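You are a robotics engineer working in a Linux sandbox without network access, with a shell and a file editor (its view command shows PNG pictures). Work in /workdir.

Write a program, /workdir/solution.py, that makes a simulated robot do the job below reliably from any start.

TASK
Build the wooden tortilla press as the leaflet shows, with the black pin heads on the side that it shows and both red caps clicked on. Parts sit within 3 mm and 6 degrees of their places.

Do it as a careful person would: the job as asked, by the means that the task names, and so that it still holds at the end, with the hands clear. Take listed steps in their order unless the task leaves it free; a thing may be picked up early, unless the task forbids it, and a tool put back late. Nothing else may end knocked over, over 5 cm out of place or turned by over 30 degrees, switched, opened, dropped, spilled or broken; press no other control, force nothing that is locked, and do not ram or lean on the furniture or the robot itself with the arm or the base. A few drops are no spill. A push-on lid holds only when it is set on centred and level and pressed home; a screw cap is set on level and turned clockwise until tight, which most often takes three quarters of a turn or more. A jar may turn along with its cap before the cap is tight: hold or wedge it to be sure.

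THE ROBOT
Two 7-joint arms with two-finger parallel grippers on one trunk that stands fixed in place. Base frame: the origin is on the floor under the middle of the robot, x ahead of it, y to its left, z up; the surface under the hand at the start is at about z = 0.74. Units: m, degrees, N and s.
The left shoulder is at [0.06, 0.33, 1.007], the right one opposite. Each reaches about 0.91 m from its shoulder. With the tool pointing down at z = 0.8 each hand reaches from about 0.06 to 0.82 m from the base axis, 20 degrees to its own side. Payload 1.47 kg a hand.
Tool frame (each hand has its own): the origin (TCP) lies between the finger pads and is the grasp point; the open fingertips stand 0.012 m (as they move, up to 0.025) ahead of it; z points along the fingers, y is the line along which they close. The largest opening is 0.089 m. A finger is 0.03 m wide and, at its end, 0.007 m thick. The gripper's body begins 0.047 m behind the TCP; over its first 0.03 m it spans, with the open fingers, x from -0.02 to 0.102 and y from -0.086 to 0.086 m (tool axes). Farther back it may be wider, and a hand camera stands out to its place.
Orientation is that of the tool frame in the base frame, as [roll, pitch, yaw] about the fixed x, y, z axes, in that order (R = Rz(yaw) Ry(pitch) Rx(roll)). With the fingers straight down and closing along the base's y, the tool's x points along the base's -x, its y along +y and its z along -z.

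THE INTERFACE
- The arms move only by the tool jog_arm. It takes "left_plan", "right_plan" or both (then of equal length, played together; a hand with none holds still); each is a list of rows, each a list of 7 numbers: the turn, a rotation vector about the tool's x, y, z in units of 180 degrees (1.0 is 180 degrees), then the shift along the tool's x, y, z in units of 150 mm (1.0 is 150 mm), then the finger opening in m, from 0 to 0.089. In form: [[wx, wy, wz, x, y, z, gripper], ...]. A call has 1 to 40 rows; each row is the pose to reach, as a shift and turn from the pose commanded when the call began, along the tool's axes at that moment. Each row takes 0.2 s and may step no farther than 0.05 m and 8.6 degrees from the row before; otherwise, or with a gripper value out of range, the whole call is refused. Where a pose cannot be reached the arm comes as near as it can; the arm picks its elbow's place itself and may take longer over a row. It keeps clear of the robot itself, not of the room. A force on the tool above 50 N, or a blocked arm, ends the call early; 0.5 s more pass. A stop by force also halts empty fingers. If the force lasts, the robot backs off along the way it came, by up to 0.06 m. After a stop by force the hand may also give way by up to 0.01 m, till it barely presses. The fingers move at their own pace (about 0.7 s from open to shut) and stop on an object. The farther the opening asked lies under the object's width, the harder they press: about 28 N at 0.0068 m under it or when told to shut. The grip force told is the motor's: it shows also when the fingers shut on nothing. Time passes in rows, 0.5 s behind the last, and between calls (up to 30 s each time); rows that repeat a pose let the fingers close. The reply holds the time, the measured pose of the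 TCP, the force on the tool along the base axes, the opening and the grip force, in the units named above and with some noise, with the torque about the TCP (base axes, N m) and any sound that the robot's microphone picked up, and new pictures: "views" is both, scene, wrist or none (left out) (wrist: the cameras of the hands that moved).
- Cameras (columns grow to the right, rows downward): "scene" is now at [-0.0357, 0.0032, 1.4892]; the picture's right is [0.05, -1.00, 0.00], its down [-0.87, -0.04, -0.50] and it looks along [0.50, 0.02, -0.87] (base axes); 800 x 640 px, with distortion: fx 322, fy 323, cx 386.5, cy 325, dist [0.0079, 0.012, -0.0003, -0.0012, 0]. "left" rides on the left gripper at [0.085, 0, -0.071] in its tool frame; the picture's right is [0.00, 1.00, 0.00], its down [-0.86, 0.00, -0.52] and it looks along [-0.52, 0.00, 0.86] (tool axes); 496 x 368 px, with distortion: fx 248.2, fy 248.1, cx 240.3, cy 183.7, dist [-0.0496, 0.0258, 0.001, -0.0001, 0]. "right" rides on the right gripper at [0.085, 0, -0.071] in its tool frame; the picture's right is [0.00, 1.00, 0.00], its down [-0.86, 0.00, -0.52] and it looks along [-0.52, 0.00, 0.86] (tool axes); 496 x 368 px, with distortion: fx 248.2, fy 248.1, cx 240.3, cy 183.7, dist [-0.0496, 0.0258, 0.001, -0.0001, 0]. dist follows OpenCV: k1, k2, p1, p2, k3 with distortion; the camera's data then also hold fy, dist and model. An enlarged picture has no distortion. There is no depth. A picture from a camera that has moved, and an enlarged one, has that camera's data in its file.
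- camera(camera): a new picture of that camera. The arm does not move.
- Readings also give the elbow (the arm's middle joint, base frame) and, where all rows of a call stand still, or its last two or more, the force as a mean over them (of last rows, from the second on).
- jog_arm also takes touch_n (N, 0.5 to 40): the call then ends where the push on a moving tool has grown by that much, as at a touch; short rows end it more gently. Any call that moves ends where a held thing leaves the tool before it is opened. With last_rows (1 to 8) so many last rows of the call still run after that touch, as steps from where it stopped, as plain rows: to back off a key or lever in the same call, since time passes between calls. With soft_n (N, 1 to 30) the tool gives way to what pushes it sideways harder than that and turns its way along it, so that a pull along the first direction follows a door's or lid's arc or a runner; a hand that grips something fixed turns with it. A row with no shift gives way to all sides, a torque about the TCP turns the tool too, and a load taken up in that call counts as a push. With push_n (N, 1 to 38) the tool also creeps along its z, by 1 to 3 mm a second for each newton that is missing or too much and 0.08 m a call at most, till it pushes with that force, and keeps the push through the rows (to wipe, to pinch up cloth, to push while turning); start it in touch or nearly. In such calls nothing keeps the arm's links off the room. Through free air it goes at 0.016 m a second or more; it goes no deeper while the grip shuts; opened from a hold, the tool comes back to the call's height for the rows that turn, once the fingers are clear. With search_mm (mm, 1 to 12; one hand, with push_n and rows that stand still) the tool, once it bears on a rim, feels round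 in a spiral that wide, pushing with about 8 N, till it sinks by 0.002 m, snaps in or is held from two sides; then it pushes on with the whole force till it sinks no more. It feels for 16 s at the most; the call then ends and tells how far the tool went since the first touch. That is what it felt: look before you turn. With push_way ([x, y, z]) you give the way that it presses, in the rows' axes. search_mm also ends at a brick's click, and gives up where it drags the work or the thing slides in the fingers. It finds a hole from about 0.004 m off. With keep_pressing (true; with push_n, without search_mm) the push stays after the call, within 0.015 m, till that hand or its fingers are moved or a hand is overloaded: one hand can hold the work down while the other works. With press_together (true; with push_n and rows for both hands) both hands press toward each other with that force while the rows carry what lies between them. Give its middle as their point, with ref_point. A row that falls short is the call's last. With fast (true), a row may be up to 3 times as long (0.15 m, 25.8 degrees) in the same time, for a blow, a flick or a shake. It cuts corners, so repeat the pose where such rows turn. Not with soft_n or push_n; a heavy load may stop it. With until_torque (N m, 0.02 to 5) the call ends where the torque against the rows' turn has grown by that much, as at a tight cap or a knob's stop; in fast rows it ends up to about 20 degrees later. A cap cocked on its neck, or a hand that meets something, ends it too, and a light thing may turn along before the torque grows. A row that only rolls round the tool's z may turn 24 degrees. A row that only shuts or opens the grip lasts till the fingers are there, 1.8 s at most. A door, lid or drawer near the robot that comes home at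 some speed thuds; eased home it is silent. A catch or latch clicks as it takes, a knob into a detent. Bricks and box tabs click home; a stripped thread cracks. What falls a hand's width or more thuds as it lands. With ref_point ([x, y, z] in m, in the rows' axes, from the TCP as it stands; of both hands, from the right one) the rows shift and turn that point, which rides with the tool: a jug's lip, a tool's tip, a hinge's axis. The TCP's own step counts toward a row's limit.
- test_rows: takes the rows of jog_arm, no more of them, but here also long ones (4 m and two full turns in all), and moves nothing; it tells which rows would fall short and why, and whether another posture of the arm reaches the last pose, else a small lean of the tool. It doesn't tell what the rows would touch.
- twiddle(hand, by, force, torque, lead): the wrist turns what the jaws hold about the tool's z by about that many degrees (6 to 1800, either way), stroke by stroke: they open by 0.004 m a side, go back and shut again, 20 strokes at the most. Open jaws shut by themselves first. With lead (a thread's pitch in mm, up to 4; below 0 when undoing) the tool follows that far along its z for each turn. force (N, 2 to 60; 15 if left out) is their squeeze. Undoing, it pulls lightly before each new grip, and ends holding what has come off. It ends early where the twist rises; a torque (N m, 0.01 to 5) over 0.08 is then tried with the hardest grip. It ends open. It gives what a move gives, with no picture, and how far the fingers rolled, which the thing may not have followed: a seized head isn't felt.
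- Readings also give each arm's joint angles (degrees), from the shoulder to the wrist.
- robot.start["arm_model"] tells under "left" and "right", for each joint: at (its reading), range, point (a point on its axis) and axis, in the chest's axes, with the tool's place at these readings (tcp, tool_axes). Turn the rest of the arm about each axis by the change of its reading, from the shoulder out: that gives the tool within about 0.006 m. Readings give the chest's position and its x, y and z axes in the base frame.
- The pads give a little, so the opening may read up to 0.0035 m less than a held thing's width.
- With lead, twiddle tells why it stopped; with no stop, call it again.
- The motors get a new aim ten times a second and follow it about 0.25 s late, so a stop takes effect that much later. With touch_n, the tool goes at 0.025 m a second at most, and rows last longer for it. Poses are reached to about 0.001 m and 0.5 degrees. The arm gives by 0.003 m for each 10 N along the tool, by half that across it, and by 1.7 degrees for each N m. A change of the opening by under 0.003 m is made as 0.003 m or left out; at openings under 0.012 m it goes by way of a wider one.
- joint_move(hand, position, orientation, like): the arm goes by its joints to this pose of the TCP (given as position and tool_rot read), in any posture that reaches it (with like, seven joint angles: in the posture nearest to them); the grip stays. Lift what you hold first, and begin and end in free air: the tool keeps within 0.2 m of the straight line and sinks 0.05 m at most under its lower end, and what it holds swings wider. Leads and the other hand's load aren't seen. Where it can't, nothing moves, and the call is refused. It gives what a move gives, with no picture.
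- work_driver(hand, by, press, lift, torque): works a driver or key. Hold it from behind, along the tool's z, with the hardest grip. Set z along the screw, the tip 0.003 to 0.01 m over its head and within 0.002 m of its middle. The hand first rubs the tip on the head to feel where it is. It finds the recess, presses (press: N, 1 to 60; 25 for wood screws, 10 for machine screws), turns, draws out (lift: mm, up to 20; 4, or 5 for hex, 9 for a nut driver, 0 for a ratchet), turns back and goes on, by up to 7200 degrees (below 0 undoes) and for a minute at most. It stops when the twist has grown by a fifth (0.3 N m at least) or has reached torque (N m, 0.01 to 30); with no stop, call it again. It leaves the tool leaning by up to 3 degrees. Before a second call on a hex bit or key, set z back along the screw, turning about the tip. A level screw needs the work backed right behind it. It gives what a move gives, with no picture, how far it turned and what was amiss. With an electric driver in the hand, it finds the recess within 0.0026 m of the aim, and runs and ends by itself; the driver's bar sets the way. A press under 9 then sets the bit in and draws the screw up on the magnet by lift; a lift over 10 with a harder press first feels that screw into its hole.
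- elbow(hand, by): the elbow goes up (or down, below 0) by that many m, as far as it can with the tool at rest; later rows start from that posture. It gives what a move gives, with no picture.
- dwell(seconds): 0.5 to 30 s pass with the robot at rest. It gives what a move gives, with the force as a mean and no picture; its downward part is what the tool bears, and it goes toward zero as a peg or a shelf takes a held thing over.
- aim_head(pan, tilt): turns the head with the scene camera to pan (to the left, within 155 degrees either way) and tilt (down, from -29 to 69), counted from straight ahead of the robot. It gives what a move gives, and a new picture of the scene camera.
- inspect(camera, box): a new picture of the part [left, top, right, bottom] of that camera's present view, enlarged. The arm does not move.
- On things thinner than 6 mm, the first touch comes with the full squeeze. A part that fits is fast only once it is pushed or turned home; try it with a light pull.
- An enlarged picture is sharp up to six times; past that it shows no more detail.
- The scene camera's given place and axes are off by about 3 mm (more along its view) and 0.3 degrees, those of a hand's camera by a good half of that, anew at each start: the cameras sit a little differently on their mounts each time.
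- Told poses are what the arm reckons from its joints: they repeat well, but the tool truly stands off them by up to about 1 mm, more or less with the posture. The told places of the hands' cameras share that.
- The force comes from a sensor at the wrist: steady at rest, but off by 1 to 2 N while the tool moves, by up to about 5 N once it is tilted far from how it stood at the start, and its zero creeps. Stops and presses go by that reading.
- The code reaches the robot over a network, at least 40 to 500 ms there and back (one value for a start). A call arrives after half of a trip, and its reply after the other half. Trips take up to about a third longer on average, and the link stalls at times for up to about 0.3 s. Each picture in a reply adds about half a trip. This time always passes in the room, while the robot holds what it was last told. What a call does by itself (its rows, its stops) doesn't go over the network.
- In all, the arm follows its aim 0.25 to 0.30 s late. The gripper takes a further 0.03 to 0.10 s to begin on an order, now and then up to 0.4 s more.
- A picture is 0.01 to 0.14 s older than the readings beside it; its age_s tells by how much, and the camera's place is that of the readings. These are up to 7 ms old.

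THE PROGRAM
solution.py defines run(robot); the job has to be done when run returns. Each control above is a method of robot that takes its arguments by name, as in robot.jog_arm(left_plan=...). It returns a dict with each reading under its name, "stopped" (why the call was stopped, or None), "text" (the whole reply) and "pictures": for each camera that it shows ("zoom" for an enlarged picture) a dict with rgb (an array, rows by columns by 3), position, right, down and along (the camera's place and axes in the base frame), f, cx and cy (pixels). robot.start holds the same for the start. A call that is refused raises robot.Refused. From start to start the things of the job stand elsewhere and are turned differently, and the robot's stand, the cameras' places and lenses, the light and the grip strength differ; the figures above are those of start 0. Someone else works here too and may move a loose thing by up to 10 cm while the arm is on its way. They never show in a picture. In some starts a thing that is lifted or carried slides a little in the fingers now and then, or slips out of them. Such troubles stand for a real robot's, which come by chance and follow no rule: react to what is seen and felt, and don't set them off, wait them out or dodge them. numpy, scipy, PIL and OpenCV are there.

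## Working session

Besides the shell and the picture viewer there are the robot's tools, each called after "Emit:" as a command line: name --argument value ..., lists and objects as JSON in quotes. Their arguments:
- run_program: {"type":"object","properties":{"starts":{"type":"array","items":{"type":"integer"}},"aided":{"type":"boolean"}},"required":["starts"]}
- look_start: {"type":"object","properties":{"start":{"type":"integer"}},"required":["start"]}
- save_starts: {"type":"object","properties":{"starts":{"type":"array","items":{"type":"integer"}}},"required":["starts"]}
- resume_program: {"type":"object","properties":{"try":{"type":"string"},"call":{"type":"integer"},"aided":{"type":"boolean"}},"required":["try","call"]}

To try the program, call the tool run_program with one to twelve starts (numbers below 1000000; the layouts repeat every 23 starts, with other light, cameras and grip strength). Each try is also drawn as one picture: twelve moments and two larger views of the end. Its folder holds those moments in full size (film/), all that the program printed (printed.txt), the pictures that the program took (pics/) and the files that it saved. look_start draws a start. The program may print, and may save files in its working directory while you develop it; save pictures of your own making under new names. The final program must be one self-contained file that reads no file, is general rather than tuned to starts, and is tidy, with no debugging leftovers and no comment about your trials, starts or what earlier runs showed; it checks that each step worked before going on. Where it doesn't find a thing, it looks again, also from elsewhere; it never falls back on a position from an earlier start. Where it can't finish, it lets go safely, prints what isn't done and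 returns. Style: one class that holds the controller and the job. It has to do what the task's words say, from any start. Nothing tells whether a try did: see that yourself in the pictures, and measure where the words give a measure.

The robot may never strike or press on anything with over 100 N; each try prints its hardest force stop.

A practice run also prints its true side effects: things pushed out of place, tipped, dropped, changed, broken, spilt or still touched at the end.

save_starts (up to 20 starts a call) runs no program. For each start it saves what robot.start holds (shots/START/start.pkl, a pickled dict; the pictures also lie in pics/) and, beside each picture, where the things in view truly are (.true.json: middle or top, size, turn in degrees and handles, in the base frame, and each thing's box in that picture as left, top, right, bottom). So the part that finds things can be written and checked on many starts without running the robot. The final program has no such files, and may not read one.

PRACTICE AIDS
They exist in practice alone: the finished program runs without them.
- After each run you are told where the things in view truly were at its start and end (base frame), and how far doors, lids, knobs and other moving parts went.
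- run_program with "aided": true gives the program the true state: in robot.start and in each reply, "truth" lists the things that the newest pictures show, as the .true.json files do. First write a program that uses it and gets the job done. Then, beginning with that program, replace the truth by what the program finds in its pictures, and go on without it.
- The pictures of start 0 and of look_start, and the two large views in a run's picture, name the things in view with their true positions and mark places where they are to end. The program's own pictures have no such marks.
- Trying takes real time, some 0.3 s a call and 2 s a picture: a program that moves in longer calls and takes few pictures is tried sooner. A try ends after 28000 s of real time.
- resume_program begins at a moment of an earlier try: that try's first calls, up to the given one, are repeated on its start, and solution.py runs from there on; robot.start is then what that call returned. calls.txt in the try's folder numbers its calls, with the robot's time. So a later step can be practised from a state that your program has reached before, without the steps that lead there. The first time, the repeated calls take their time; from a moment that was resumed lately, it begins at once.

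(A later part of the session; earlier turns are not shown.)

View /workdir/pics/m.png

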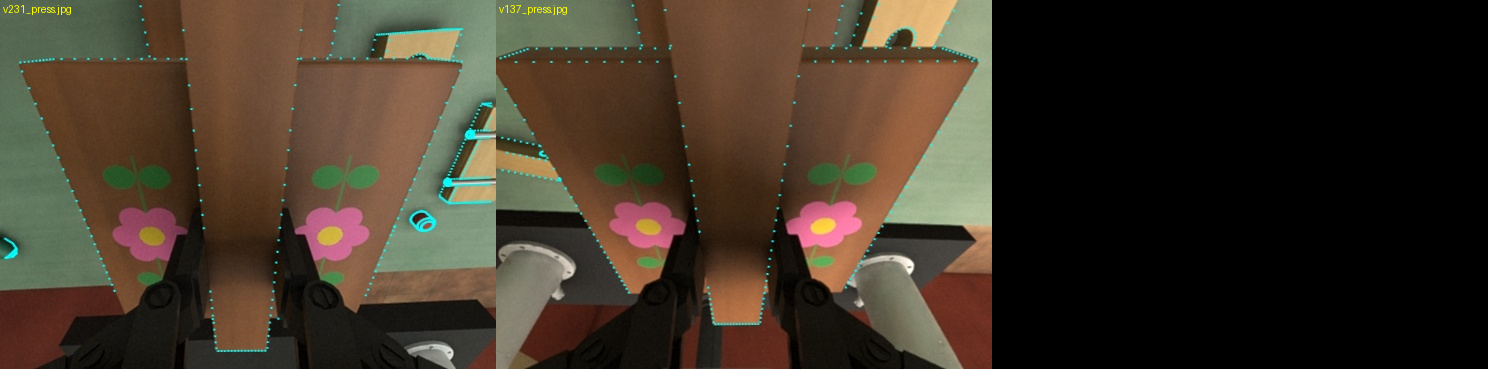

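```bash
cd /workdir/dev && ls -la && cat mk && wc -l *.py && cat geo.py grips.py
```

```text
total 240
drwxr-xr-x 2 agent agent  4096 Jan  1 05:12 .
drwxr-xr-x 8 agent agent  4096 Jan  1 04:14 ..
-rw-r--r-- 1 agent agent  2953 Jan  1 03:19 base.py
-rw-r--r-- 1 agent agent  2324 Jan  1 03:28 c1.py
-rw-r--r-- 1 agent agent  2039 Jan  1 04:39 carve.py
-rw-r--r-- 1 agent agent  3705 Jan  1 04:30 debug.py
-rw-r--r-- 1 agent agent  1613 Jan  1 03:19 e1.py
-rw-r--r-- 1 agent agent  1271 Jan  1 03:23 e2.py
-rw-r--r-- 1 agent agent  2097 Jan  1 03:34 e3.py
-rw-r--r-- 1 agent agent  2762 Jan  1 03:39 e4.py
-rw-r--r-- 1 agent agent  2149 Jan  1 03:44 e5.py
-rw-r--r-- 1 agent agent  1183 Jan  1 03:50 e6.py
-rw-r--r-- 1 agent agent   928 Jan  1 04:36 e7.py
-rw-r--r-- 1 agent agent   346 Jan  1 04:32 ed.py
-rw-r--r-- 1 agent agent 12855 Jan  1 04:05 geo.py
-rw-r--r-- 1 agent agent  5919 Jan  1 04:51 grips.py
-rw-r--r-- 1 agent agent 11510 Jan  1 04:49 job.py
-rw-r--r-- 1 agent agent  2027 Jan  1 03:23 kin.py
-rw-r--r-- 1 agent agent  2406 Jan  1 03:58 lab.py
-rwxr-xr-x 1 agent agent   215 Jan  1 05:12 lg
-rw-r--r-- 1 agent agent  2008 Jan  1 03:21 m1.py
-rw-r--r-- 1 agent agent  2411 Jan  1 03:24 m2.py
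-rw-r--r-- 1 agent agent  1176 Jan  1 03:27 m3.py
-rw-r--r-- 1 agent agent  2592 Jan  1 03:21 meas.py
-rwxr-xr-x 1 agent agent   171 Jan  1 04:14 mk
-rw-r--r-- 1 agent agent   493 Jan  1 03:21 mont.py
-rw-r--r-- 1 agent agent 17864 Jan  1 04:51 motion.py
-rw-r--r-- 1 agent agent  8071 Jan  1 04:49 plan.py
-rw-r--r-- 1 agent agent   806 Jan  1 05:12 q.py
-rw-r--r-- 1 agent agent   947 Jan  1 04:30 replay.py
-rw-r--r-- 1 agent agent  1387 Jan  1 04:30 rp.py
-rw-r--r-- 1 agent agent 13009 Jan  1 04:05 sight.py
-rw-r--r-- 1 agent agent   948 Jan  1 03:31 t1.py
-rw-r--r-- 1 agent agent  1091 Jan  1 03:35 t2.py
-rw-r--r-- 1 agent agent  2585 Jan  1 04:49 t3.py
-rw-r--r-- 1 agent agent  1577 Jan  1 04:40 t4.py
-rw-r--r-- 1 agent agent  2119 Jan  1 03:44 util.py
-rw-r--r-- 1 agent agent   240 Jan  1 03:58 v1.py
-rw-r--r-- 1 agent agent   886 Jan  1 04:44 v2.py
-rw-r--r-- 1 agent agent   726 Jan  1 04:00 v3.py
-rw-r--r-- 1 agent agent   780 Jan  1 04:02 v4.py
-rw-r--r-- 1 agent agent 17165 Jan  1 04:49 vision.py
#!/bin/bash
cd /workdir/dev; cat geo.py grips.py sight.py motion.py vision.py plan.py job.py debug.py > ../solution.py; python3 -m py_compile ../solution.py && echo built
    49 base.py
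    39 c1.py
    33 carve.py
    69 debug.py
    31 e1.py
    27 e2.py
    33 e3.py
    52 e4.py
    36 e5.py
    26 e6.py
    18 e7.py
     8 ed.py
   282 geo.py
   109 grips.py
   232 job.py
    30 kin.py
    38 lab.py
    34 m1.py
    25 m2.py
    17 m3.py
    44 meas.py
    11 mont.py
   344 motion.py
   136 plan.py
    11 q.py
    19 replay.py
    23 rp.py
   246 sight.py
    14 t1.py
    21 t2.py
    44 t3.py
    29 t4.py
    36 util.py
     6 v1.py
    14 v2.py
    14 v3.py
    15 v4.py
   308 vision.py
  2523 total
"""Builds the wooden tortilla press with both arms.

Every part is known by its shape. The cameras find the parts by fitting these shapes to the
pictures, an arm model picks grips and paths that touch nothing else, and each joint is aimed
by measuring the held part and its seat in the same picture. Lengths are in m unless marked.
"""
import itertools
from types import SimpleNamespace as Record

import cv2
import numpy as np
from scipy.ndimage import map_coordinates
from scipy.spatial.transform import Rotation

MM = 1e-3
TABLE = 0.74
HANDS = ("left", "right")
X, Y, Z = np.eye(3)
GREEN, PALE, BROWN, RED, DARK, GREY, TEAL, PAPER = range(8)


# ---------------------------------------------------------------- poses

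def shift(x=0.0, y=0.0, z=0.0):
    pose = np.eye(4)
    pose[:3, 3] = x, y, z
    return pose


def turn(axis, degrees):
    pose = np.eye(4)
    pose[:3, :3] = Rotation.from_rotvec(unit(axis) * np.radians(degrees)).as_matrix()
    return pose


def frame(origin, y, z):
    """The pose (or poses) with this origin and these y and z axes."""
    columns = np.stack(np.broadcast_arrays(np.cross(y, z), y, z, origin), -1)
    pose = np.tile(np.eye(4), columns.shape[:-2] + (1, 1))
    pose[..., :3, :] = columns
    return pose


def nudge(step):
    """The pose for a shift step[:3] and a rotation vector step[3:]."""
    pose = shift(*step[:3])
    pose[:3, :3] = Rotation.from_rotvec(step[3:]).as_matrix()
    return pose


def between(a, b):
    """The shift and rotation vector that lead from pose a to pose b, in a's axes."""
    delta = inverse(a) @ b
    return np.concatenate([delta[:3, 3], Rotation.from_matrix(delta[:3, :3]).as_rotvec()])


def inverse(pose):
    return np.linalg.inv(pose)


def carry(pose, points):
    return points @ np.swapaxes(pose[..., :3, :3], -1, -2) + pose[..., None, :3, 3]


def length(v):
    return np.linalg.norm(v, axis=-1)


def unit(v):
    return np.asarray(v, float) / np.maximum(length(v), 1e-12)[..., None]


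def spread(low, high, step):
    """The middles of equal pieces of the range, each about step long."""
    count = max(1, int(round((high - low) / step)))
    return low + (np.arange(count) + 0.5) * (high - low) / count


# ---------------------------------------------------------------- shapes (given in mm)
# A piece has a bounding box, edge points (place, direction, the normals on both sides, whether
# it is a crease) and skin points (place, normal, colour, area).

def edge_points(places, along, side_a, side_b, crease=True):
    columns = [np.broadcast_to(c, np.shape(places)) for c in (places, along, side_a, side_b)]
    return np.column_stack(columns + [np.full(len(places), float(crease))])


def block(xs, ys, zs, colour, pose=np.eye(4)):
    bounds = np.array([xs, ys, zs], float)
    middle, half = bounds.mean(1), (bounds[:, 1] - bounds[:, 0]) / 2
    edges, skin = [], []
    for i, j, k in ((0, 1, 2), (1, 2, 0), (2, 0, 1)):
        u, v, w = np.eye(3)[[i, j, k]]
        run = spread(-half[i], half[i], max(2.0, half[i] / 14))[:, None] * u
        for a, b in itertools.product((-1, 1), repeat=2):
            edges.append(edge_points(middle + run + a * half * v + b * half * w, u, a * v, b * w))
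        step = max(5.0, half.max() / 6)
        face = [a * v + b * w for a in spread(-half[j], half[j], step)
                for b in spread(-half[k], half[k], step)]
        area = 4 * half[j] * half[k] / len(face)
        skin += [[*(middle + s * half * u + p), *(s * u), colour, area]
                 for p in face for s in (-1, 1)]
    edges, skin = np.vstack(edges), np.array(skin)
    edges[:, :12] = (edges[:, :12].reshape(-1, 4, 3) @ pose[:3, :3].T).reshape(-1, 12)
    skin[:, :6] = (skin[:, :6].reshape(-1, 2, 3) @ pose[:3, :3].T).reshape(-1, 6)
    return Record(pose=pose @ shift(*middle * MM), half=half * MM, edges=edges, skin=skin)


def lathe(profile, colour, axis=Z, foot=(0, 0, 0)):
    """A turned piece; the profile lists (height, radius) from one end to the other."""
    across = unit(np.cross(axis, Y))
    angles = np.radians(np.arange(0, 360, 7.5))[:, None]
    ring = lambda a: np.cos(a) * across + np.sin(a) * np.cross(axis, across)
    out, half_step = ring(angles), np.radians(3.75)
    path = np.array([(profile[0][0], 0), *profile, (profile[-1][0], 0)], float)
    slopes = unit(np.diff(path, axis=0))
    normal = lambda k, radial: slopes[k, 0] * radial - slopes[k, 1] * axis
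    edges, skin = [], []
    for k in range(len(slopes)):
        (h0, r0), (h1, r1) = path[k], path[k + 1]
        if k:
            crease = slopes[k] @ slopes[k - 1] < 0.9
            edges.append(edge_points(foot + h0 * axis + r0 * out, np.cross(axis, out),
                                     normal(k - 1, out), normal(k, out), crease))
        span = length(path[k + 1] - path[k])
        for t in spread(0, 1, max(2.0, span / 24) / span) if h1 > h0 else []:
            places = foot + (h0 + t * (h1 - h0)) * axis + (r0 + t * (r1 - r0)) * out
            edges.append(edge_points(places, slopes[k, 0] * axis + slopes[k, 1] * out,
                                     normal(k, ring(angles - half_step)),
                                     normal(k, ring(angles + half_step)), False))
        bands = spread(0, 1, max(5.0, span / 8) / span)
        for t in bands:
            radius = r0 + t * (r1 - r0)
            places = foot + (h0 + t * (h1 - h0)) * axis + radius * out[::4]
            area = np.pi * radius * span / len(bands) / 6
            skin.append(np.column_stack([places, normal(k, out[::4]), [[colour, area]] * 12]))
    low, high, radius = path[0, 0], path[-1, 0], path[:, 1].max()
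    half = np.where(np.abs(axis) > 0.5, (high - low) / 2, radius)
    return Record(pose=shift(*(foot + axis * (low + high) / 2) * MM), half=half * MM,
                  edges=np.vstack(edges), skin=np.vstack(skin))


def round_mark(middle, normal, radius):
    u = unit(np.cross(normal, X))
    angles = np.radians(np.arange(0, 360, 15))[:, None]
    out = np.cos(angles) * u + np.sin(angles) * np.cross(normal, u)
    return edge_points(middle + radius * out, np.cross(normal, out), normal, normal)


def square_mark(middle, half):
    run = spread(-half, half, 2.0)[:, None]
    return np.vstack([edge_points(middle + run * u + half * np.cross(Z, u), u, Z, Z)
                      for u in (X, Y, -X, -Y)])


def shape(pieces, marks=()):
    """Joins pieces and the outlines of holes in the first of them to one thing."""
    edges = np.vstack([p.edges for p in pieces] + list(marks))
    skin = np.vstack([p.skin for p in pieces])
    edge_of = [i for i, p in enumerate(pieces) for _ in p.edges]
    return Record(
        poses=np.array([p.pose for p in pieces]), halves=np.array([p.half for p in pieces]),
        edge=edges[:, :3] * MM, along=edges[:, 3:6], side_a=edges[:, 6:9], side_b=edges[:, 9:12],
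        crease=edges[:, 12] > 0, edge_of=np.array(edge_of + [0] * (len(edges) - len(edge_of))),
        skin=skin[:, :3] * MM, normal=skin[:, 3:6], colour=skin[:, 6].astype(int),
        area=skin[:, 7], skin_of=np.array([i for i, p in enumerate(pieces) for _ in p.skin]),
        colours=np.array([int(p.skin[0, 6]) for p in pieces]))


def bore(x, z, half_width):
    return [round_mark(np.array([x, s * half_width, z]), s * Y, 4.7) for s in (-1, 1)]


def post(height, bore_height):
    return shape([block((-17, 17), (-9, 9), (24, height), PALE),
                  block((-7.5, 7.5), (-7.5, 7.5), (0, 24), PALE)], bore(0, bore_height, 9))


# The press's frame is the board's: x toward the hinge, the pin heads toward -y. Posts, lid and
# lever share these axes. A pin's z runs from under its head to its tip, a cap's into its mouth.
SHAPES = {
    "board": shape([block((-125, 125), (-80, 80), (0, 28), BROWN)],
                   [square_mark(np.array([x, y, 28]), 8.05)
                    for x in (-100, 100) for y in (-24.8, 24.8)]),
    "short post": post(72, 56),
    "tall post": post(98, 80),
    "lid": shape([block((-70, 114), (-15, 15), (20, 44), BROWN),
                  block((-78, 82), (-80, 80), (0, 20), BROWN)], bore(100, 32, 15)),
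    "lever": shape([block((-117, 70), (-15, 15), (0, 24), PALE),
                    lathe([(70, 9), (95, 11.5), (132, 11.5), (141, 8), (145, 3)], TEAL, X,
                          (0, 0, 12))], bore(-100, 12, 15)),
    "pin": shape([lathe([(-18, 8), (-15, 11), (0, 11)], DARK),
                  lathe([(0, 4), (77.7, 4), (79, 2.7)], GREY)]),
    "cap": shape([lathe([(0, 11), (15, 11), (18, 8)], RED)], [round_mark(0 * Z, -Z, 5.5)] * 2),
    "block": shape([block((-115, 115), (-30, 30), (0, 26), PALE)],
                   [round_mark(np.array([x, 0, 26]), Z, 11.2) for x in (-87, -29, 29, 87)]),
    "rest": shape([block((-60, 60), (-30, 30), (0, 17), PALE)]),
    "leaflet": shape([block((-2, 0), (-210, 210), (0, 304), PAPER, turn(Y, -30)),
                      block((-190, -2), (-210, 210), (0, 2), PAPER)]),
    "open fingers": shape([block((-14.2, 14.8), sorted((s * y0, s * y1)), zs, DARK) for s in (-1, 1)
                           for y0, y1, zs in ((44.4, 47.2, (-26, 10.4)), (47.2, 52.7, (-1, 11)))]),
}


def hand_boxes(opening):
    """Boxes (x, y, z ranges in mm, tool frame) that hold the gripper; its fingers come first."""
    inner = opening / MM / 2
    link = inner - 9
    tip = np.sqrt(55 ** 2 - link ** 2) - 30
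    elbow = 74 - 0.1 * (tip - 12) + 0.55 * (inner - 22)
    sides = [((-15, 15), (inner, inner + 7), (tip - 38, tip)),
             ((-15, 15), (inner + 7, inner + 13), (tip - 38, tip - 10)),
             ((-17, 17), (inner, inner + 19), (tip - 62, tip - 34)),
             ((-17, 17), (inner + 19, inner + 37), (-75, tip - 48)),
             ((-8, 8), (40, elbow), (-90, tip - 63))]
    boxes = [(x, sorted(s * np.array(y)), z) for x, y, z in sides for s in (-1, 1)]
    boxes += [((-22, 28), (-56, 56), (-80, -48)), ((-38, 38), (-55, 55), (-150, -80)),
              ((-53, -30), (-22, 22), (-118, -80)), ((70, 106), (-15, 15), (-99, -64)),
              ((36, 75), (-6, 6), (-122, -88))]
    return np.array(boxes, float) * MM


# ---------------------------------------------------------------- boxes and cameras

def solids(things):
    """The boxes of these things, as poses and half sizes."""
    if not things:
        return np.zeros((0, 4, 4)), np.zeros((0, 3))
    return (np.concatenate([t.pose @ t.shape.poses for t in things]),
            np.concatenate([t.shape.halves for t in things]))


def box_set(ranges):
    """Poses and half sizes of boxes that are given by their x, y and z ranges."""
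    return frame(ranges.mean(-1), Y, Z), (ranges[..., 1] - ranges[..., 0]) / 2


def box_gaps(poses_a, halves_a, poses_b, halves_b):
    """How far paired boxes are apart at least, by their separating axes; below 0 they overlap."""
    a, b = np.swapaxes(poses_a[:, :3, :3], 1, 2), np.swapaxes(poses_b[:, :3, :3], 1, 2)
    axes = np.concatenate([a, b, np.cross(a[:, :, None], b[:, None]).reshape(-1, 9, 3)], 1)
    apart = np.abs(axes @ (poses_b - poses_a)[:, :3, 3:])
    for poses, halves in ((poses_a, halves_a), (poses_b, halves_b)):
        apart -= np.abs(axes @ poses[:, :3, :3]) @ halves[..., None]
    size = length(axes)
    return np.where(size > 1e-3, apart[..., 0] / np.maximum(size, 1e-3), -np.inf).max(1)


def clearance(poses, halves, fixed_poses, fixed_halves, cap=0.03):
    """The least gap, up to cap, between each row of moving boxes and a set of fixed boxes."""
    least = np.full(len(poses), cap)
    local = carry(inverse(fixed_poses), poses[..., :3, 3].reshape(-1, 3))
    rough = length(np.maximum(np.abs(local) - fixed_halves[:, None], 0))
    near = rough.reshape(len(fixed_poses), *poses.shape[:2]) < length(halves) + cap
    fixed, row, box = np.nonzero(near)
    np.minimum.at(least, row, box_gaps(poses[row, box], halves[box],
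                                       fixed_poses[fixed], fixed_halves[fixed]))
    return least


def ray_entries(eye, points, poses, halves):
    """For each box and point: at which share of the way from the eye it is entered, or inf."""
    into = inverse(poses)
    start = carry(into, eye[None])
    way = carry(into, points) - start
    way[np.abs(way) < 1e-12] = 1e-12
    a, b = (-halves[:, None] - start) / way, (halves[:, None] - start) / way
    near, far = np.minimum(a, b).max(-1), np.maximum(a, b).min(-1)
    return np.where((near < far) & (far > 0), near, np.inf)


def project(view, points):
    """Pixels and depths of points in a view."""
    local = (points - view.pose[:3, 3]) @ view.pose[:3, :3]
    depth = local[..., 2]
    return local[..., :2] / np.maximum(depth, 1e-3)[..., None] * view.f + view.centre, depth


def rays(view, pixels):
    """The ways along which pixels look, each one unit deep."""
    flat = (pixels - view.centre) / view.f
    return np.concatenate([flat, np.ones_like(flat[..., :1])], -1) @ view.pose[:3, :3].T


# ---------------------------------------------------------------- grips and seats (given in mm)

def grip_set(closing, width, patch, down, angles, bounds, cost=0.0):
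    """Tool poses in a part's frame, leaning by the angles from the way down. The pads cover as
    much of the patch as they can while their corners stay within bounds(approach)."""
    patch = np.array(list(itertools.product(*[spread(*r, 1.5) for r in patch])))
    offsets = np.array(list(itertools.product(np.arange(-22, 22.5), [0], np.arange(-32, 12.5))))
    corners = np.array(list(itertools.product((-15, 15), [0], (-12, 25))))
    poses, costs = [], []
    for angle, flip in itertools.product(angles, (1, -1)):
        base = frame(patch.mean(0), flip * closing, turn(closing, angle)[:3, :3] @ down)
        low, high = np.array(bounds(base[:3, 2]), float).T
        reach = carry(base, offsets[:, None] + corners)
        allowed = offsets[((reach >= low) & (reach <= high)).all((1, 2))]
        local = carry(inverse(base), patch) - allowed[:, None]
        inside = np.minimum(15 - np.abs(local[..., 0]), 18.5 - np.abs(local[..., 2] - 6.5))
        cover = np.clip(inside / 4, 0, 1).mean(1) - 1e-3 * length(allowed + [0, 0, 6.5])
        pose = base @ shift(*allowed[cover.argmax()])
        pose[:3, 3] *= MM
        poses.append(pose)
        costs.append(cost + 2 * (1 - cover.max()))
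    return Record(poses=np.array(poses), costs=np.array(costs), width=width * MM)


ANY = (-999, 999)


def post_grips(height):
    """Grips at the top, and dearer ones along the length for a post that lies in a tight spot."""
    def grips(halves, patch, span, angles, cost):
        def bounds(approach):
            return [(-999, s) if a > 0.7 else (-s, 999) if a < -0.7 else ANY
                    for a, s in zip(approach, (14, 6))] + [span]

        x, y = halves
        return [grip_set(Y, 2 * y, [(-x, x), (0, 0), patch], -Z, angles, bounds, cost),
                grip_set(X, 2 * x, [(0, 0), (-y, y), patch], -Z, angles, bounds, cost)]

    body, peg = (17, 9), (7.5, 7.5)
    return [*grips(body, (height - 26, height), (height - 34, 999), (0, 15, 30, 42, 56, 70, 90), 0),
            *grips(body, (height - 13, height), (height - 14, 999), (0, 30, 56, 90), 1.5),
            *grips(body, (24, 44), (-999, 50), (90,), 1.5),
            *grips(peg, (0, 20), (-999, 22), (90,), 2.5)]


LEANS = (0, -10, 10, -20, 20, -30, 30, -42, 42)
GRIPS = {
    "short post": post_grips(72),
    "tall post": post_grips(98),
    "lid": [grip_set(Y, 30, [(-9, 21), (0, 0), (22, 44)], -Z, LEANS,
                     lambda _: [ANY, ANY, (23, 999)])],
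    "lever": [grip_set(Y, 30, [(-20, 10), (0, 0), (2, 24)], -Z, LEANS,
                       lambda _: [ANY, ANY, (3, 999)])],
    "pin": [grip_set(Y, 22, [(0, 0), (0, 0), (-15, -2)], X, (0, -15, -30),
                     lambda _, deep=deep: [(-999, deep), ANY, (-999, -2.6)], cost)
            for deep, cost in ((13, 0), (8.3, 0.5), (5.8, 1.5))],
    "cap": [grip_set(Y, 22, [(0, 0), (0, 0), (2, 15)], -Z, angles, lambda _, b=bounds: b, cost)
            for angles, bounds, cost in (((0, 20, 35, 45, 55, 65), [ANY, ANY, (2.6, 999)], 0),
                                         ((65, 90), [(-8.3, 999), ANY, (2.6, 999)], 0.5),
                                         ((135, 180), [(-8.3, 999), ANY, (-999, 15.3)], 0.5))],
}


def push_set(end, way):
    """Poses in which the front edge of the shut fingertips bears on the middle of a part's end."""
    poses = [frame(end * MM * Z, flip * Y, turn(Y, way * angle)[:3, :3] @ Z * way)
             for angle in (25, 40, 55, 70) for flip in (1, -1)]
    poses = [p @ shift(-14.5 * MM * np.sign(way * p[2, 0]), 0, -24 * MM) for p in poses]
    return Record(poses=np.array(poses), costs=np.repeat([0.3, 0, 0, 0.2], 2), width=0)


PUSHES = {"pin": push_set(-18, 1), "cap": push_set(18, -1)}
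FINGER_GAP = 7 * MM
LIFT = np.outer([0.02, 0.045, 0.075, 0.11], Z)
HALF_TURNS = np.array([turn(Z, 0), turn(Z, 180)])
LIKE_POSES = {"short post": HALF_TURNS, "tall post": HALF_TURNS, "lid": HALF_TURNS[:1],
              "lever": HALF_TURNS[:1], "pin": np.array([turn(Z, a) for a in range(0, 360, 8)]),
              "cap": np.array([turn(Z, a) for a in range(0, 360, 15)])}


def seat(kind, place, way, entry, stroke, touch, joint=None, guides=(), aside=0):
    """Where a part goes in the press and its way in. So far before its place it first meets
    something (entry) and is clear of everything (stroke). It is fed with up to touch newtons,
    aside by so much in x, to the joint that it makes with its guides."""
    pose = frame(np.array(place) * MM, *((Y, Z) if way[2] else (X, Y)))
    return Record(kind=kind, pose=pose, way=way, entry=entry * MM, stroke=stroke * MM, touch=touch,
                  joint=np.array(joint or place) * MM, guides=guides, aside=aside * MM * X,
                  seen=pose, part=None, clicked=False)


def leaflet_steps():
    """The seats in the order of the leaflet; those of one step may be filled in any order."""
    def pin_and_cap(x, z, guides):
        pin = seat("pin", (x, -33.8, z), Y, 79, 92, 3, (x, 0, z), guides)
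        return [[pin], [seat("cap", (x, 33.8, z), -Y, 11.4, 30, 4, (x, 44, z), [pin])]]

    short, tall = ([seat(kind, (x, y, 4), -Z, 24, 40, 4) for y in (-24.8, 24.8)]
                   for kind, x in (("short post", 100), ("tall post", -100)))
    lid = seat("lid", (0, 0, 28), -Z, 48, 85, 4, (100, 0, 60), short, aside=-2)
    lever = seat("lever", (0, 0, 72), -Z, 30, 45, 4, (-100, 0, 84), tall)
    return [short, tall, [lid], *pin_and_cap(100, 60, short + [lid]),
            [lever], *pin_and_cap(-100, 84, tall + [lever])]


# Offsets across the way in at which a part is tried, one after the other.
PROBES = np.array([(0, 0)] * 2 + [(r * np.cos(a), r * np.sin(a)) for r in (1.2, 2.4)
                                  for a in np.radians([90, 270, 0, 180, 45, 225, 135, 315])]) * MM
```

```bash
cd /workdir/dev && cat job.py debug.py
```

```text
    # ------------------------------------------------------------ taking and putting

    def withdraw(self, hand):
        """Takes the hand out along the ways by which it came in."""
        while self.exits[hand]:
            way, mark = self.exits[hand].pop()
            tool = self.tool(hand)
            self.jog(hand, shift(*way * max((mark - tool)[:3, 3] @ way, 0)) @ tool, step=0.012)

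    def roomy_opening(self, hand, part, width, tools, gaps):
        """The widest opening, by one of the gaps (mm) over the width, that has room at these poses."""
        obstacles = self.obstacles(hand, [part])
        return width + MM * next((gap for gap in gaps if self.hand_room(
            hand, tools, width + gap * MM, obstacles).min() > 1.1 * MM), gaps[-1])

    def let_go(self, hand):
        part, self.load[hand] = self.load[hand], None
        self.set_fingers(hand, self.roomy_opening(hand, part, part.width, self.tool(hand)[None], (12, 8, 4.5)))
        self.withdraw(hand)

    def take(self, move):
        hand, part = move.hand, move.part
        part.pose = move.take.pose
        tools = np.array([shift(*lift) @ part.pose @ move.grip for lift in (0 * Z, *LIFT)])
        opening = self.roomy_opening(hand, part, move.width, tools, (16, 13, 10, 7))
        self.set_fingers(hand, opening)
        self.need(self.travel(hand, move.take.joints), f"the arm found no way to the {part.kind}")
        self.exits[hand] = [(Z, self.tool(hand))]
        for doubt, height, step in ((4, 0.045, 0.02), (1.5, 0, 0.004)):
            self.need(self.look_at_part(hand, part, doubt), f"the {part.kind} is not where it was")
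            goal = shift(0, 0, height) @ part.pose @ move.grip
            self.need(not self.jog(hand, goal, step, rest=1, touch_n=5),
                      f"the fingers met something on the way to the {part.kind}")
        self.set_fingers(hand, 0)
        if not -4 * MM < self.width(hand) - move.width < 2 * MM:
            self.set_fingers(hand, opening)
            raise RuntimeError(f"the fingers did not get hold of the {part.kind}")
        part.width, part.grip, part.in_hand = self.width(hand), move.grip, inverse(move.grip)
        self.load[hand] = part
        self.withdraw(hand)

    def set_down(self, hand, stance):
        part = self.load[hand]
        self.need(self.travel(hand, stance.joints), f"the arm found no way with the {part.kind}")
        self.exits[hand] = [(Z, self.tool(hand))]
        self.measure_load(hand)
        goal = stance.pose @ inverse(part.in_hand)
        self.need(not self.jog(hand, shift(0, 0, 6 * MM) @ goal, touch_n=6),
                  f"something is in the way of the {part.kind}")
        self.jog(hand, shift(0, 0, -4 * MM) @ goal, 0.6 * MM, touch_n=2.5)
        self.let_go(hand)

    def put_aside(self, hand):
        part = self.load[hand]
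        grips = Record(poses=inverse(part.in_hand)[None], width=part.width)
        found = self.stances(hand, part, grips, self.free_places(part, 80), LIFT)
        best = found.costs[0].argmin()
        self.need(found.costs[0, best] < np.inf, f"there is no place for the {part.kind}")
        self.set_down(hand, Record(pose=found.poses[0, best], joints=found.joints[0, best]))

    # ------------------------------------------------------------ joining

    def place_of(self, seat):
        """Where a part has to go, given how the parts that guide it really stand."""
        joints = [carry(g.seen @ inverse(g.pose), seat.joint[None])[0] for g in seat.guides]
        return self.board.pose @ shift(*np.mean(joints or [seat.joint], 0) - seat.joint) @ seat.pose

    def come_to(self, hand, seat, joints, way):
        """Takes the hand to its station over a seat and measures the press from there."""
        self.need(self.travel(hand, joints), f"the arm found no way to the {seat.kind}'s place")
        if self.load[hand]:
            self.measure_load(hand)
        self.need(self.look_at_seat(hand, seat, 3, 1.5), "the press is not where it was")
        self.exits[hand] = [(Z, self.tool(hand)), (-way, self.tool(hand))]

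    def insert(self, move):
        """Slides the held part into its seat, feeling round for the way where it meets an edge."""
        hand, part, seat = move.hand, move.part, move.seat
        like = inverse(self.board.pose @ seat.pose) @ move.put.pose
        way = self.board.pose[:3, :3] @ seat.way
        across = np.array([X, np.cross(seat.way, X)])

        def aim(back, aside=seat.aside):
            offset = self.board.pose[:3, :3] @ (aside - back * seat.way)
            return shift(*offset) @ self.place_of(seat) @ like @ inverse(part.in_hand)

        def left():
            return (aim(0) - self.tool(hand))[:3, 3] @ way

        self.come_to(hand, seat, move.put.joints, way)
        back = seat.entry + 3 * MM
        self.need(not (self.jog(hand, aim(seat.stroke), touch_n=6) or self.jog(hand, aim(back), touch_n=6)),
                  f"something is in the way of the {part.kind}")
        if seat.kind == "cap":
            self.prop(seat.guides[0])
        for count, offset in enumerate(PROBES @ across):
            if count < 2 or not seat.way[2]:
                self.measure_load(hand)
                self.look_at_seat(hand, seat, 1.2, 0.6)
            aside = seat.aside + offset
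            self.jog(hand, aim(back, aside))
            self.jog(hand, aim(-1.5 * MM, aside), 1.5 * MM, touch_n=seat.touch)
            self.note("fed", part.kind, count, round(left() * 1e3, 1), self.force(hand), self.state["stopped"])
            if left() < 4.5 * MM:
                break
            back = left() + 3 * MM
            self.jog(hand, aim(back, aside))
        else:
            raise RuntimeError(f"the {part.kind} does not go in")
        if seat.aside.any():
            self.jog(hand, aim(left() + 0.7 * MM, offset))
        seat.part = part
        if seat.kind == "cap":
            self.squeeze(seat, 20)
        self.let_go(hand)

    def prop(self, seat):
        """Sets shut fingertips against the outer end of a seated pin or cap."""
        side = 1 if seat.kind == "cap" else -1
        hand, pushes, out = self.hand_on_side(side), PUSHES[seat.kind], side * self.board.pose[:3, 1]
        offsets = np.array([0.015 * out, 0.03 * out, 0.03 * out + 0.04 * Z])
        found = self.stances(hand, seat.part, pushes, [self.board.pose @ seat.pose], offsets, gap=0)
        costs = found.costs[:, 0] + pushes.costs
        best = costs.argmin()
        self.need(costs[best] < np.inf, f"no hand can push on the {seat.kind}")
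        grip = inverse(self.board.pose) @ found.poses[best, 0] @ pushes.poses[best]
        self.set_fingers(hand, 0)
        self.come_to(hand, seat, found.joints[best, 0], -out)
        goal = self.board.pose @ grip
        self.need(not self.jog(hand, shift(*0.03 * out) @ goal, touch_n=6),
                  f"the fingers met something on the way to the {seat.kind}")
        self.jog(hand, shift(*0.008 * out) @ goal, 4 * MM, touch_n=5)
        for _ in range(3):
            self.jog(hand, goal, MM, touch_n=3)
            if (self.tool(hand) - goal)[:3, 3] @ out < (4 if side > 0 else 1.5) * MM:
                break
        else:
            raise RuntimeError(f"the fingers do not get to the {seat.kind}")
        self.note("prop", seat.kind, between(self.tool(hand), self.board.pose @ grip), self.state["stopped"])

    def squeeze(self, seat, limit):
        """Presses cap and pin together between the hands, up to a force or the click."""
        pin_hand, cap_hand = self.hand_on_side(-1), self.hand_on_side(1)
        ways = {pin_hand: self.board.pose[:3, 1], cap_hand: -self.board.pose[:3, 1]}
        starts = {h: (self.tool(h)[:3, 3], self.force(h)) for h in HANDS}
        sent = dict.fromkeys(HANDS, 0.0)

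        def advance(hand):
            return (self.tool(hand)[:3, 3] - starts[hand][0]) @ ways[hand]

        def press(steps, count):
            plans = {}
            for hand, step in steps.items():
                sent[hand] += step
                row = step * ways[hand] @ self.tool(hand)[:3, :3] / 0.15
                plans[hand + "_plan"] = [[0, 0, 0, *(row * min(k / count, 1)).tolist(), self.opening[hand]]
                                         for k in range(1, count + 2)]
            self.take_in(self.robot.jog_arm(**plans))

        while not seat.clicked and advance(cap_hand) < 9 * MM and sent[cap_hand] < 0.03:
            force = max((starts[h][1] - self.force(h)) @ ways[h] for h in HANDS)
            if force > limit:
                break
            step = np.clip(0.2 * (limit - force), 0.6, 1.5) * MM
            press({cap_hand: step, pin_hand: np.clip(step / 2 - advance(pin_hand), -MM, 2 * MM)}, 2)
            self.note("squeeze", round(force, 1), [round(advance(h) * 1e3, 1) for h in ways], seat.clicked)
        press({h: advance(h) - sent[h] for h in HANDS}, 5)

    def press_home(self, seat):
        """Pushes on a cap that takes more force than the fingers can hold it with."""
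        for end in (seat.guides[0], seat):
            if not self.exits[self.hand_on_side(1 if end is seat else -1)]:
                self.prop(end)
        self.squeeze(seat, 42)
        self.need(seat.clicked, "the cap does not click")

    def check_seat(self, hand, seat):
        self.look_at_seat(hand, seat, 2, 1, doubtful=seat)
        miss = between(self.place_of(seat), self.board.pose @ seat.seen)
        self.note("seated", seat.kind, round(seat.part.support, 2), seat.part.shown, miss)

    # ------------------------------------------------------------ the job

    def clear_hands(self):
        for hand in HANDS:
            self.withdraw(hand)
        for hand in HANDS:
            if not self.load[hand]:
                self.set_fingers(hand, 0.089)
            self.need(self.park(hand), "the arm found no way back")

    def build(self):
        for step in self.steps:
            while not all(seat.part for seat in step):
                move = self.plan(step)
                self.note("move", move.part.kind, move.hand, round(move.cost, 1), bool(move.seat), (move.take.pose @ move.grip)[:3, 2:].T.ravel(), (move.put.pose @ move.grip)[:3, 2:].T.ravel())
                self.take(move)
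                if move.seat:
                    self.insert(move)
                    self.check_seat(move.hand, move.seat)
                else:
                    self.set_down(move.hand, move.put)
                if move.seat is None or move.seat.kind != "cap":
                    self.need(self.park(move.hand), "the arm found no way back")
            if step[0].kind == "cap":
                if not step[0].clicked:
                    self.press_home(step[0])
                self.clear_hands()

    def run(self):
        for hand in HANDS:
            self.exits[hand] = [(Z, shift(0, 0, 1.07))]
        for _ in range(4):
            try:
                self.clear_hands()
                self.survey()
                for hand in HANDS:
                    if self.load[hand]:
                        self.put_aside(hand)
                        self.need(self.park(hand), "the arm found no way back")
                self.build()
                print("The press is built.")
                return
            except (RuntimeError, self.robot.Refused) as trouble:
                print(f"Setback: {trouble}.")
                self.note("setback", trouble)
        print("Not done:", ", ".join(seat.kind for seat in self.seats if not seat.part))


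def run(robot):
    PressBuilder(robot).run()


import pickle as _pk, time as _tm, os as _os
np.set_printoptions(precision=3, suppress=True, linewidth=200)
_LOG = []
def _fmt(a):
    if isinstance(a, np.ndarray) and a.shape == (6,) and abs(a[:3]).max() < .05 and abs(a[3:]).max() < .5:
        return '[%s | %s]' % (' '.join('%.1f' % v for v in a[:3] * 1e3), ' '.join('%.1f' % v for v in np.degrees(a[3:])))
    if isinstance(a, list): return '[' + ' '.join(map(_fmt, a)) + ']'
    if isinstance(a, tuple): return ':'.join(map(_fmt, a))
    return str(a)[:70]
def _draw(v, things):
    im = v.rgb.copy()
    for t in things:
        l = edge_lines(v, t, solids([u for u in things if u is not t and not (u.kind == 'rest' and t.kind == 'pin')] + v.arms), 9999)
        for p in l.pixels: cv2.circle(im, tuple(np.int32(p * 16)), 8, (0, 255, 255), -1, cv2.LINE_AA, 4)
    return im
class _Tap:
    def __init__(s, robot): s.r, s.start, s.Refused, s.log, s.n = robot, robot.start, robot.Refused, [], 0
    def __getattr__(s, name):
        def call(**k):
            s.n += 1
            try: r = getattr(s.r, name)(**k)
            except s.Refused as e:
                s.log.append((name, k, str(e))); s.b.note('REFUSED', name, str(e)[:70], str(e)[70:140]); raise
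            s.log.append((name, k, dict(r, pictures={n: dict(p, rgb=cv2.imencode('.png', p['rgb'])[1]) for n, p in r['pictures'].items()})))
            if 'text' in r:
                x = [l for l in r['text'].split('\n') if 'heard' in l or 'reach' in l]
                if x or (r.get('stopped') and 'touch_n' not in k): s.b.note('TEXT', name, r.get('stopped'), *x)
            return r
        return call
def _note(self, *a):
    with open('log.txt', 'a') as f: f.write('%d ' % self.robot.n + ' '.join(map(_fmt, a)) + '\n')
    v = getattr(self, '_view', None)
    if a[0] in ('load', 'press', 'part') and v is not None:
        cv2.imwrite('v%03d_%s.jpg' % (self.robot.n, a[0]), _draw(v, self.things)[:, :, ::-1])
PressBuilder.note = _note
_shoot, _survey = PressBuilder.shoot, PressBuilder.survey
_SNAPS = []
def _snap(self, tag):
    ts = self.things + [p for p in self.load.values() if p] + [s.part for s in self.seats if s.part] + ([self.board] if self.board else [])
    for t in ts: t.shape = None
    d = {k: v for k, v in self.__dict__.items() if k not in ('robot', 'heights', 'arms', 'lenses', '_view', 'state')}
    d['state'] = {k: v for k, v in self.state.items() if k != 'pictures'}
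    _SNAPS.append((self.robot.n, tag, _pk.dumps(d)))
    for t in ts: t.shape = SHAPES[t.kind]
_plan = PressBuilder.plan
def _pl(self, *a):
    _snap(self, 'plan'); t = _tm.process_time()
    try: return _plan(self, *a)
    finally: self._pt = _tm.process_time() - t
PressBuilder.plan = _pl
def _sh(self, *a, **k):
    _snap(self, 'shoot')
    self._view = _shoot(self, *a, **k); return self._view
def _sv(self):
    t = _tm.process_time(); vs = _survey(self)
    self.note('survey', len(vs), '%.0fs' % (_tm.process_time() - t), [_fmt(between(np.eye(4), e)) for e in self.camera_errors.values()])
    self.note('things', [(t.kind[:3], '%.3f,%.3f,%.3f' % tuple(t.pose[:3, 3]), 'z%.1f' % t.pose[2, 2], '%.2f' % t.support) for t in self.things])
    ims = [cv2.resize(_draw(v, self.things), (600, 460), interpolation=cv2.INTER_AREA) for v in vs]
    ims += [ims[0] * 0] * (len(ims) % 2)
    cv2.imwrite('v%03d_survey.jpg' % self.robot.n, np.vstack([np.hstack(ims[i:i + 2]) for i in range(0, len(ims), 2)])[:, :, ::-1])
    return vs
PressBuilder.shoot, PressBuilder.survey = _sh, _sv
def run(robot):
    tap = _Tap(robot); tap.b = b = PressBuilder(tap)
    try: b.run()
    finally:
        _pk.dump((robot.start, tap.log), open('tape.pkl', 'wb')); _pk.dump(_SNAPS, open('snaps.pkl', 'wb'))
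```

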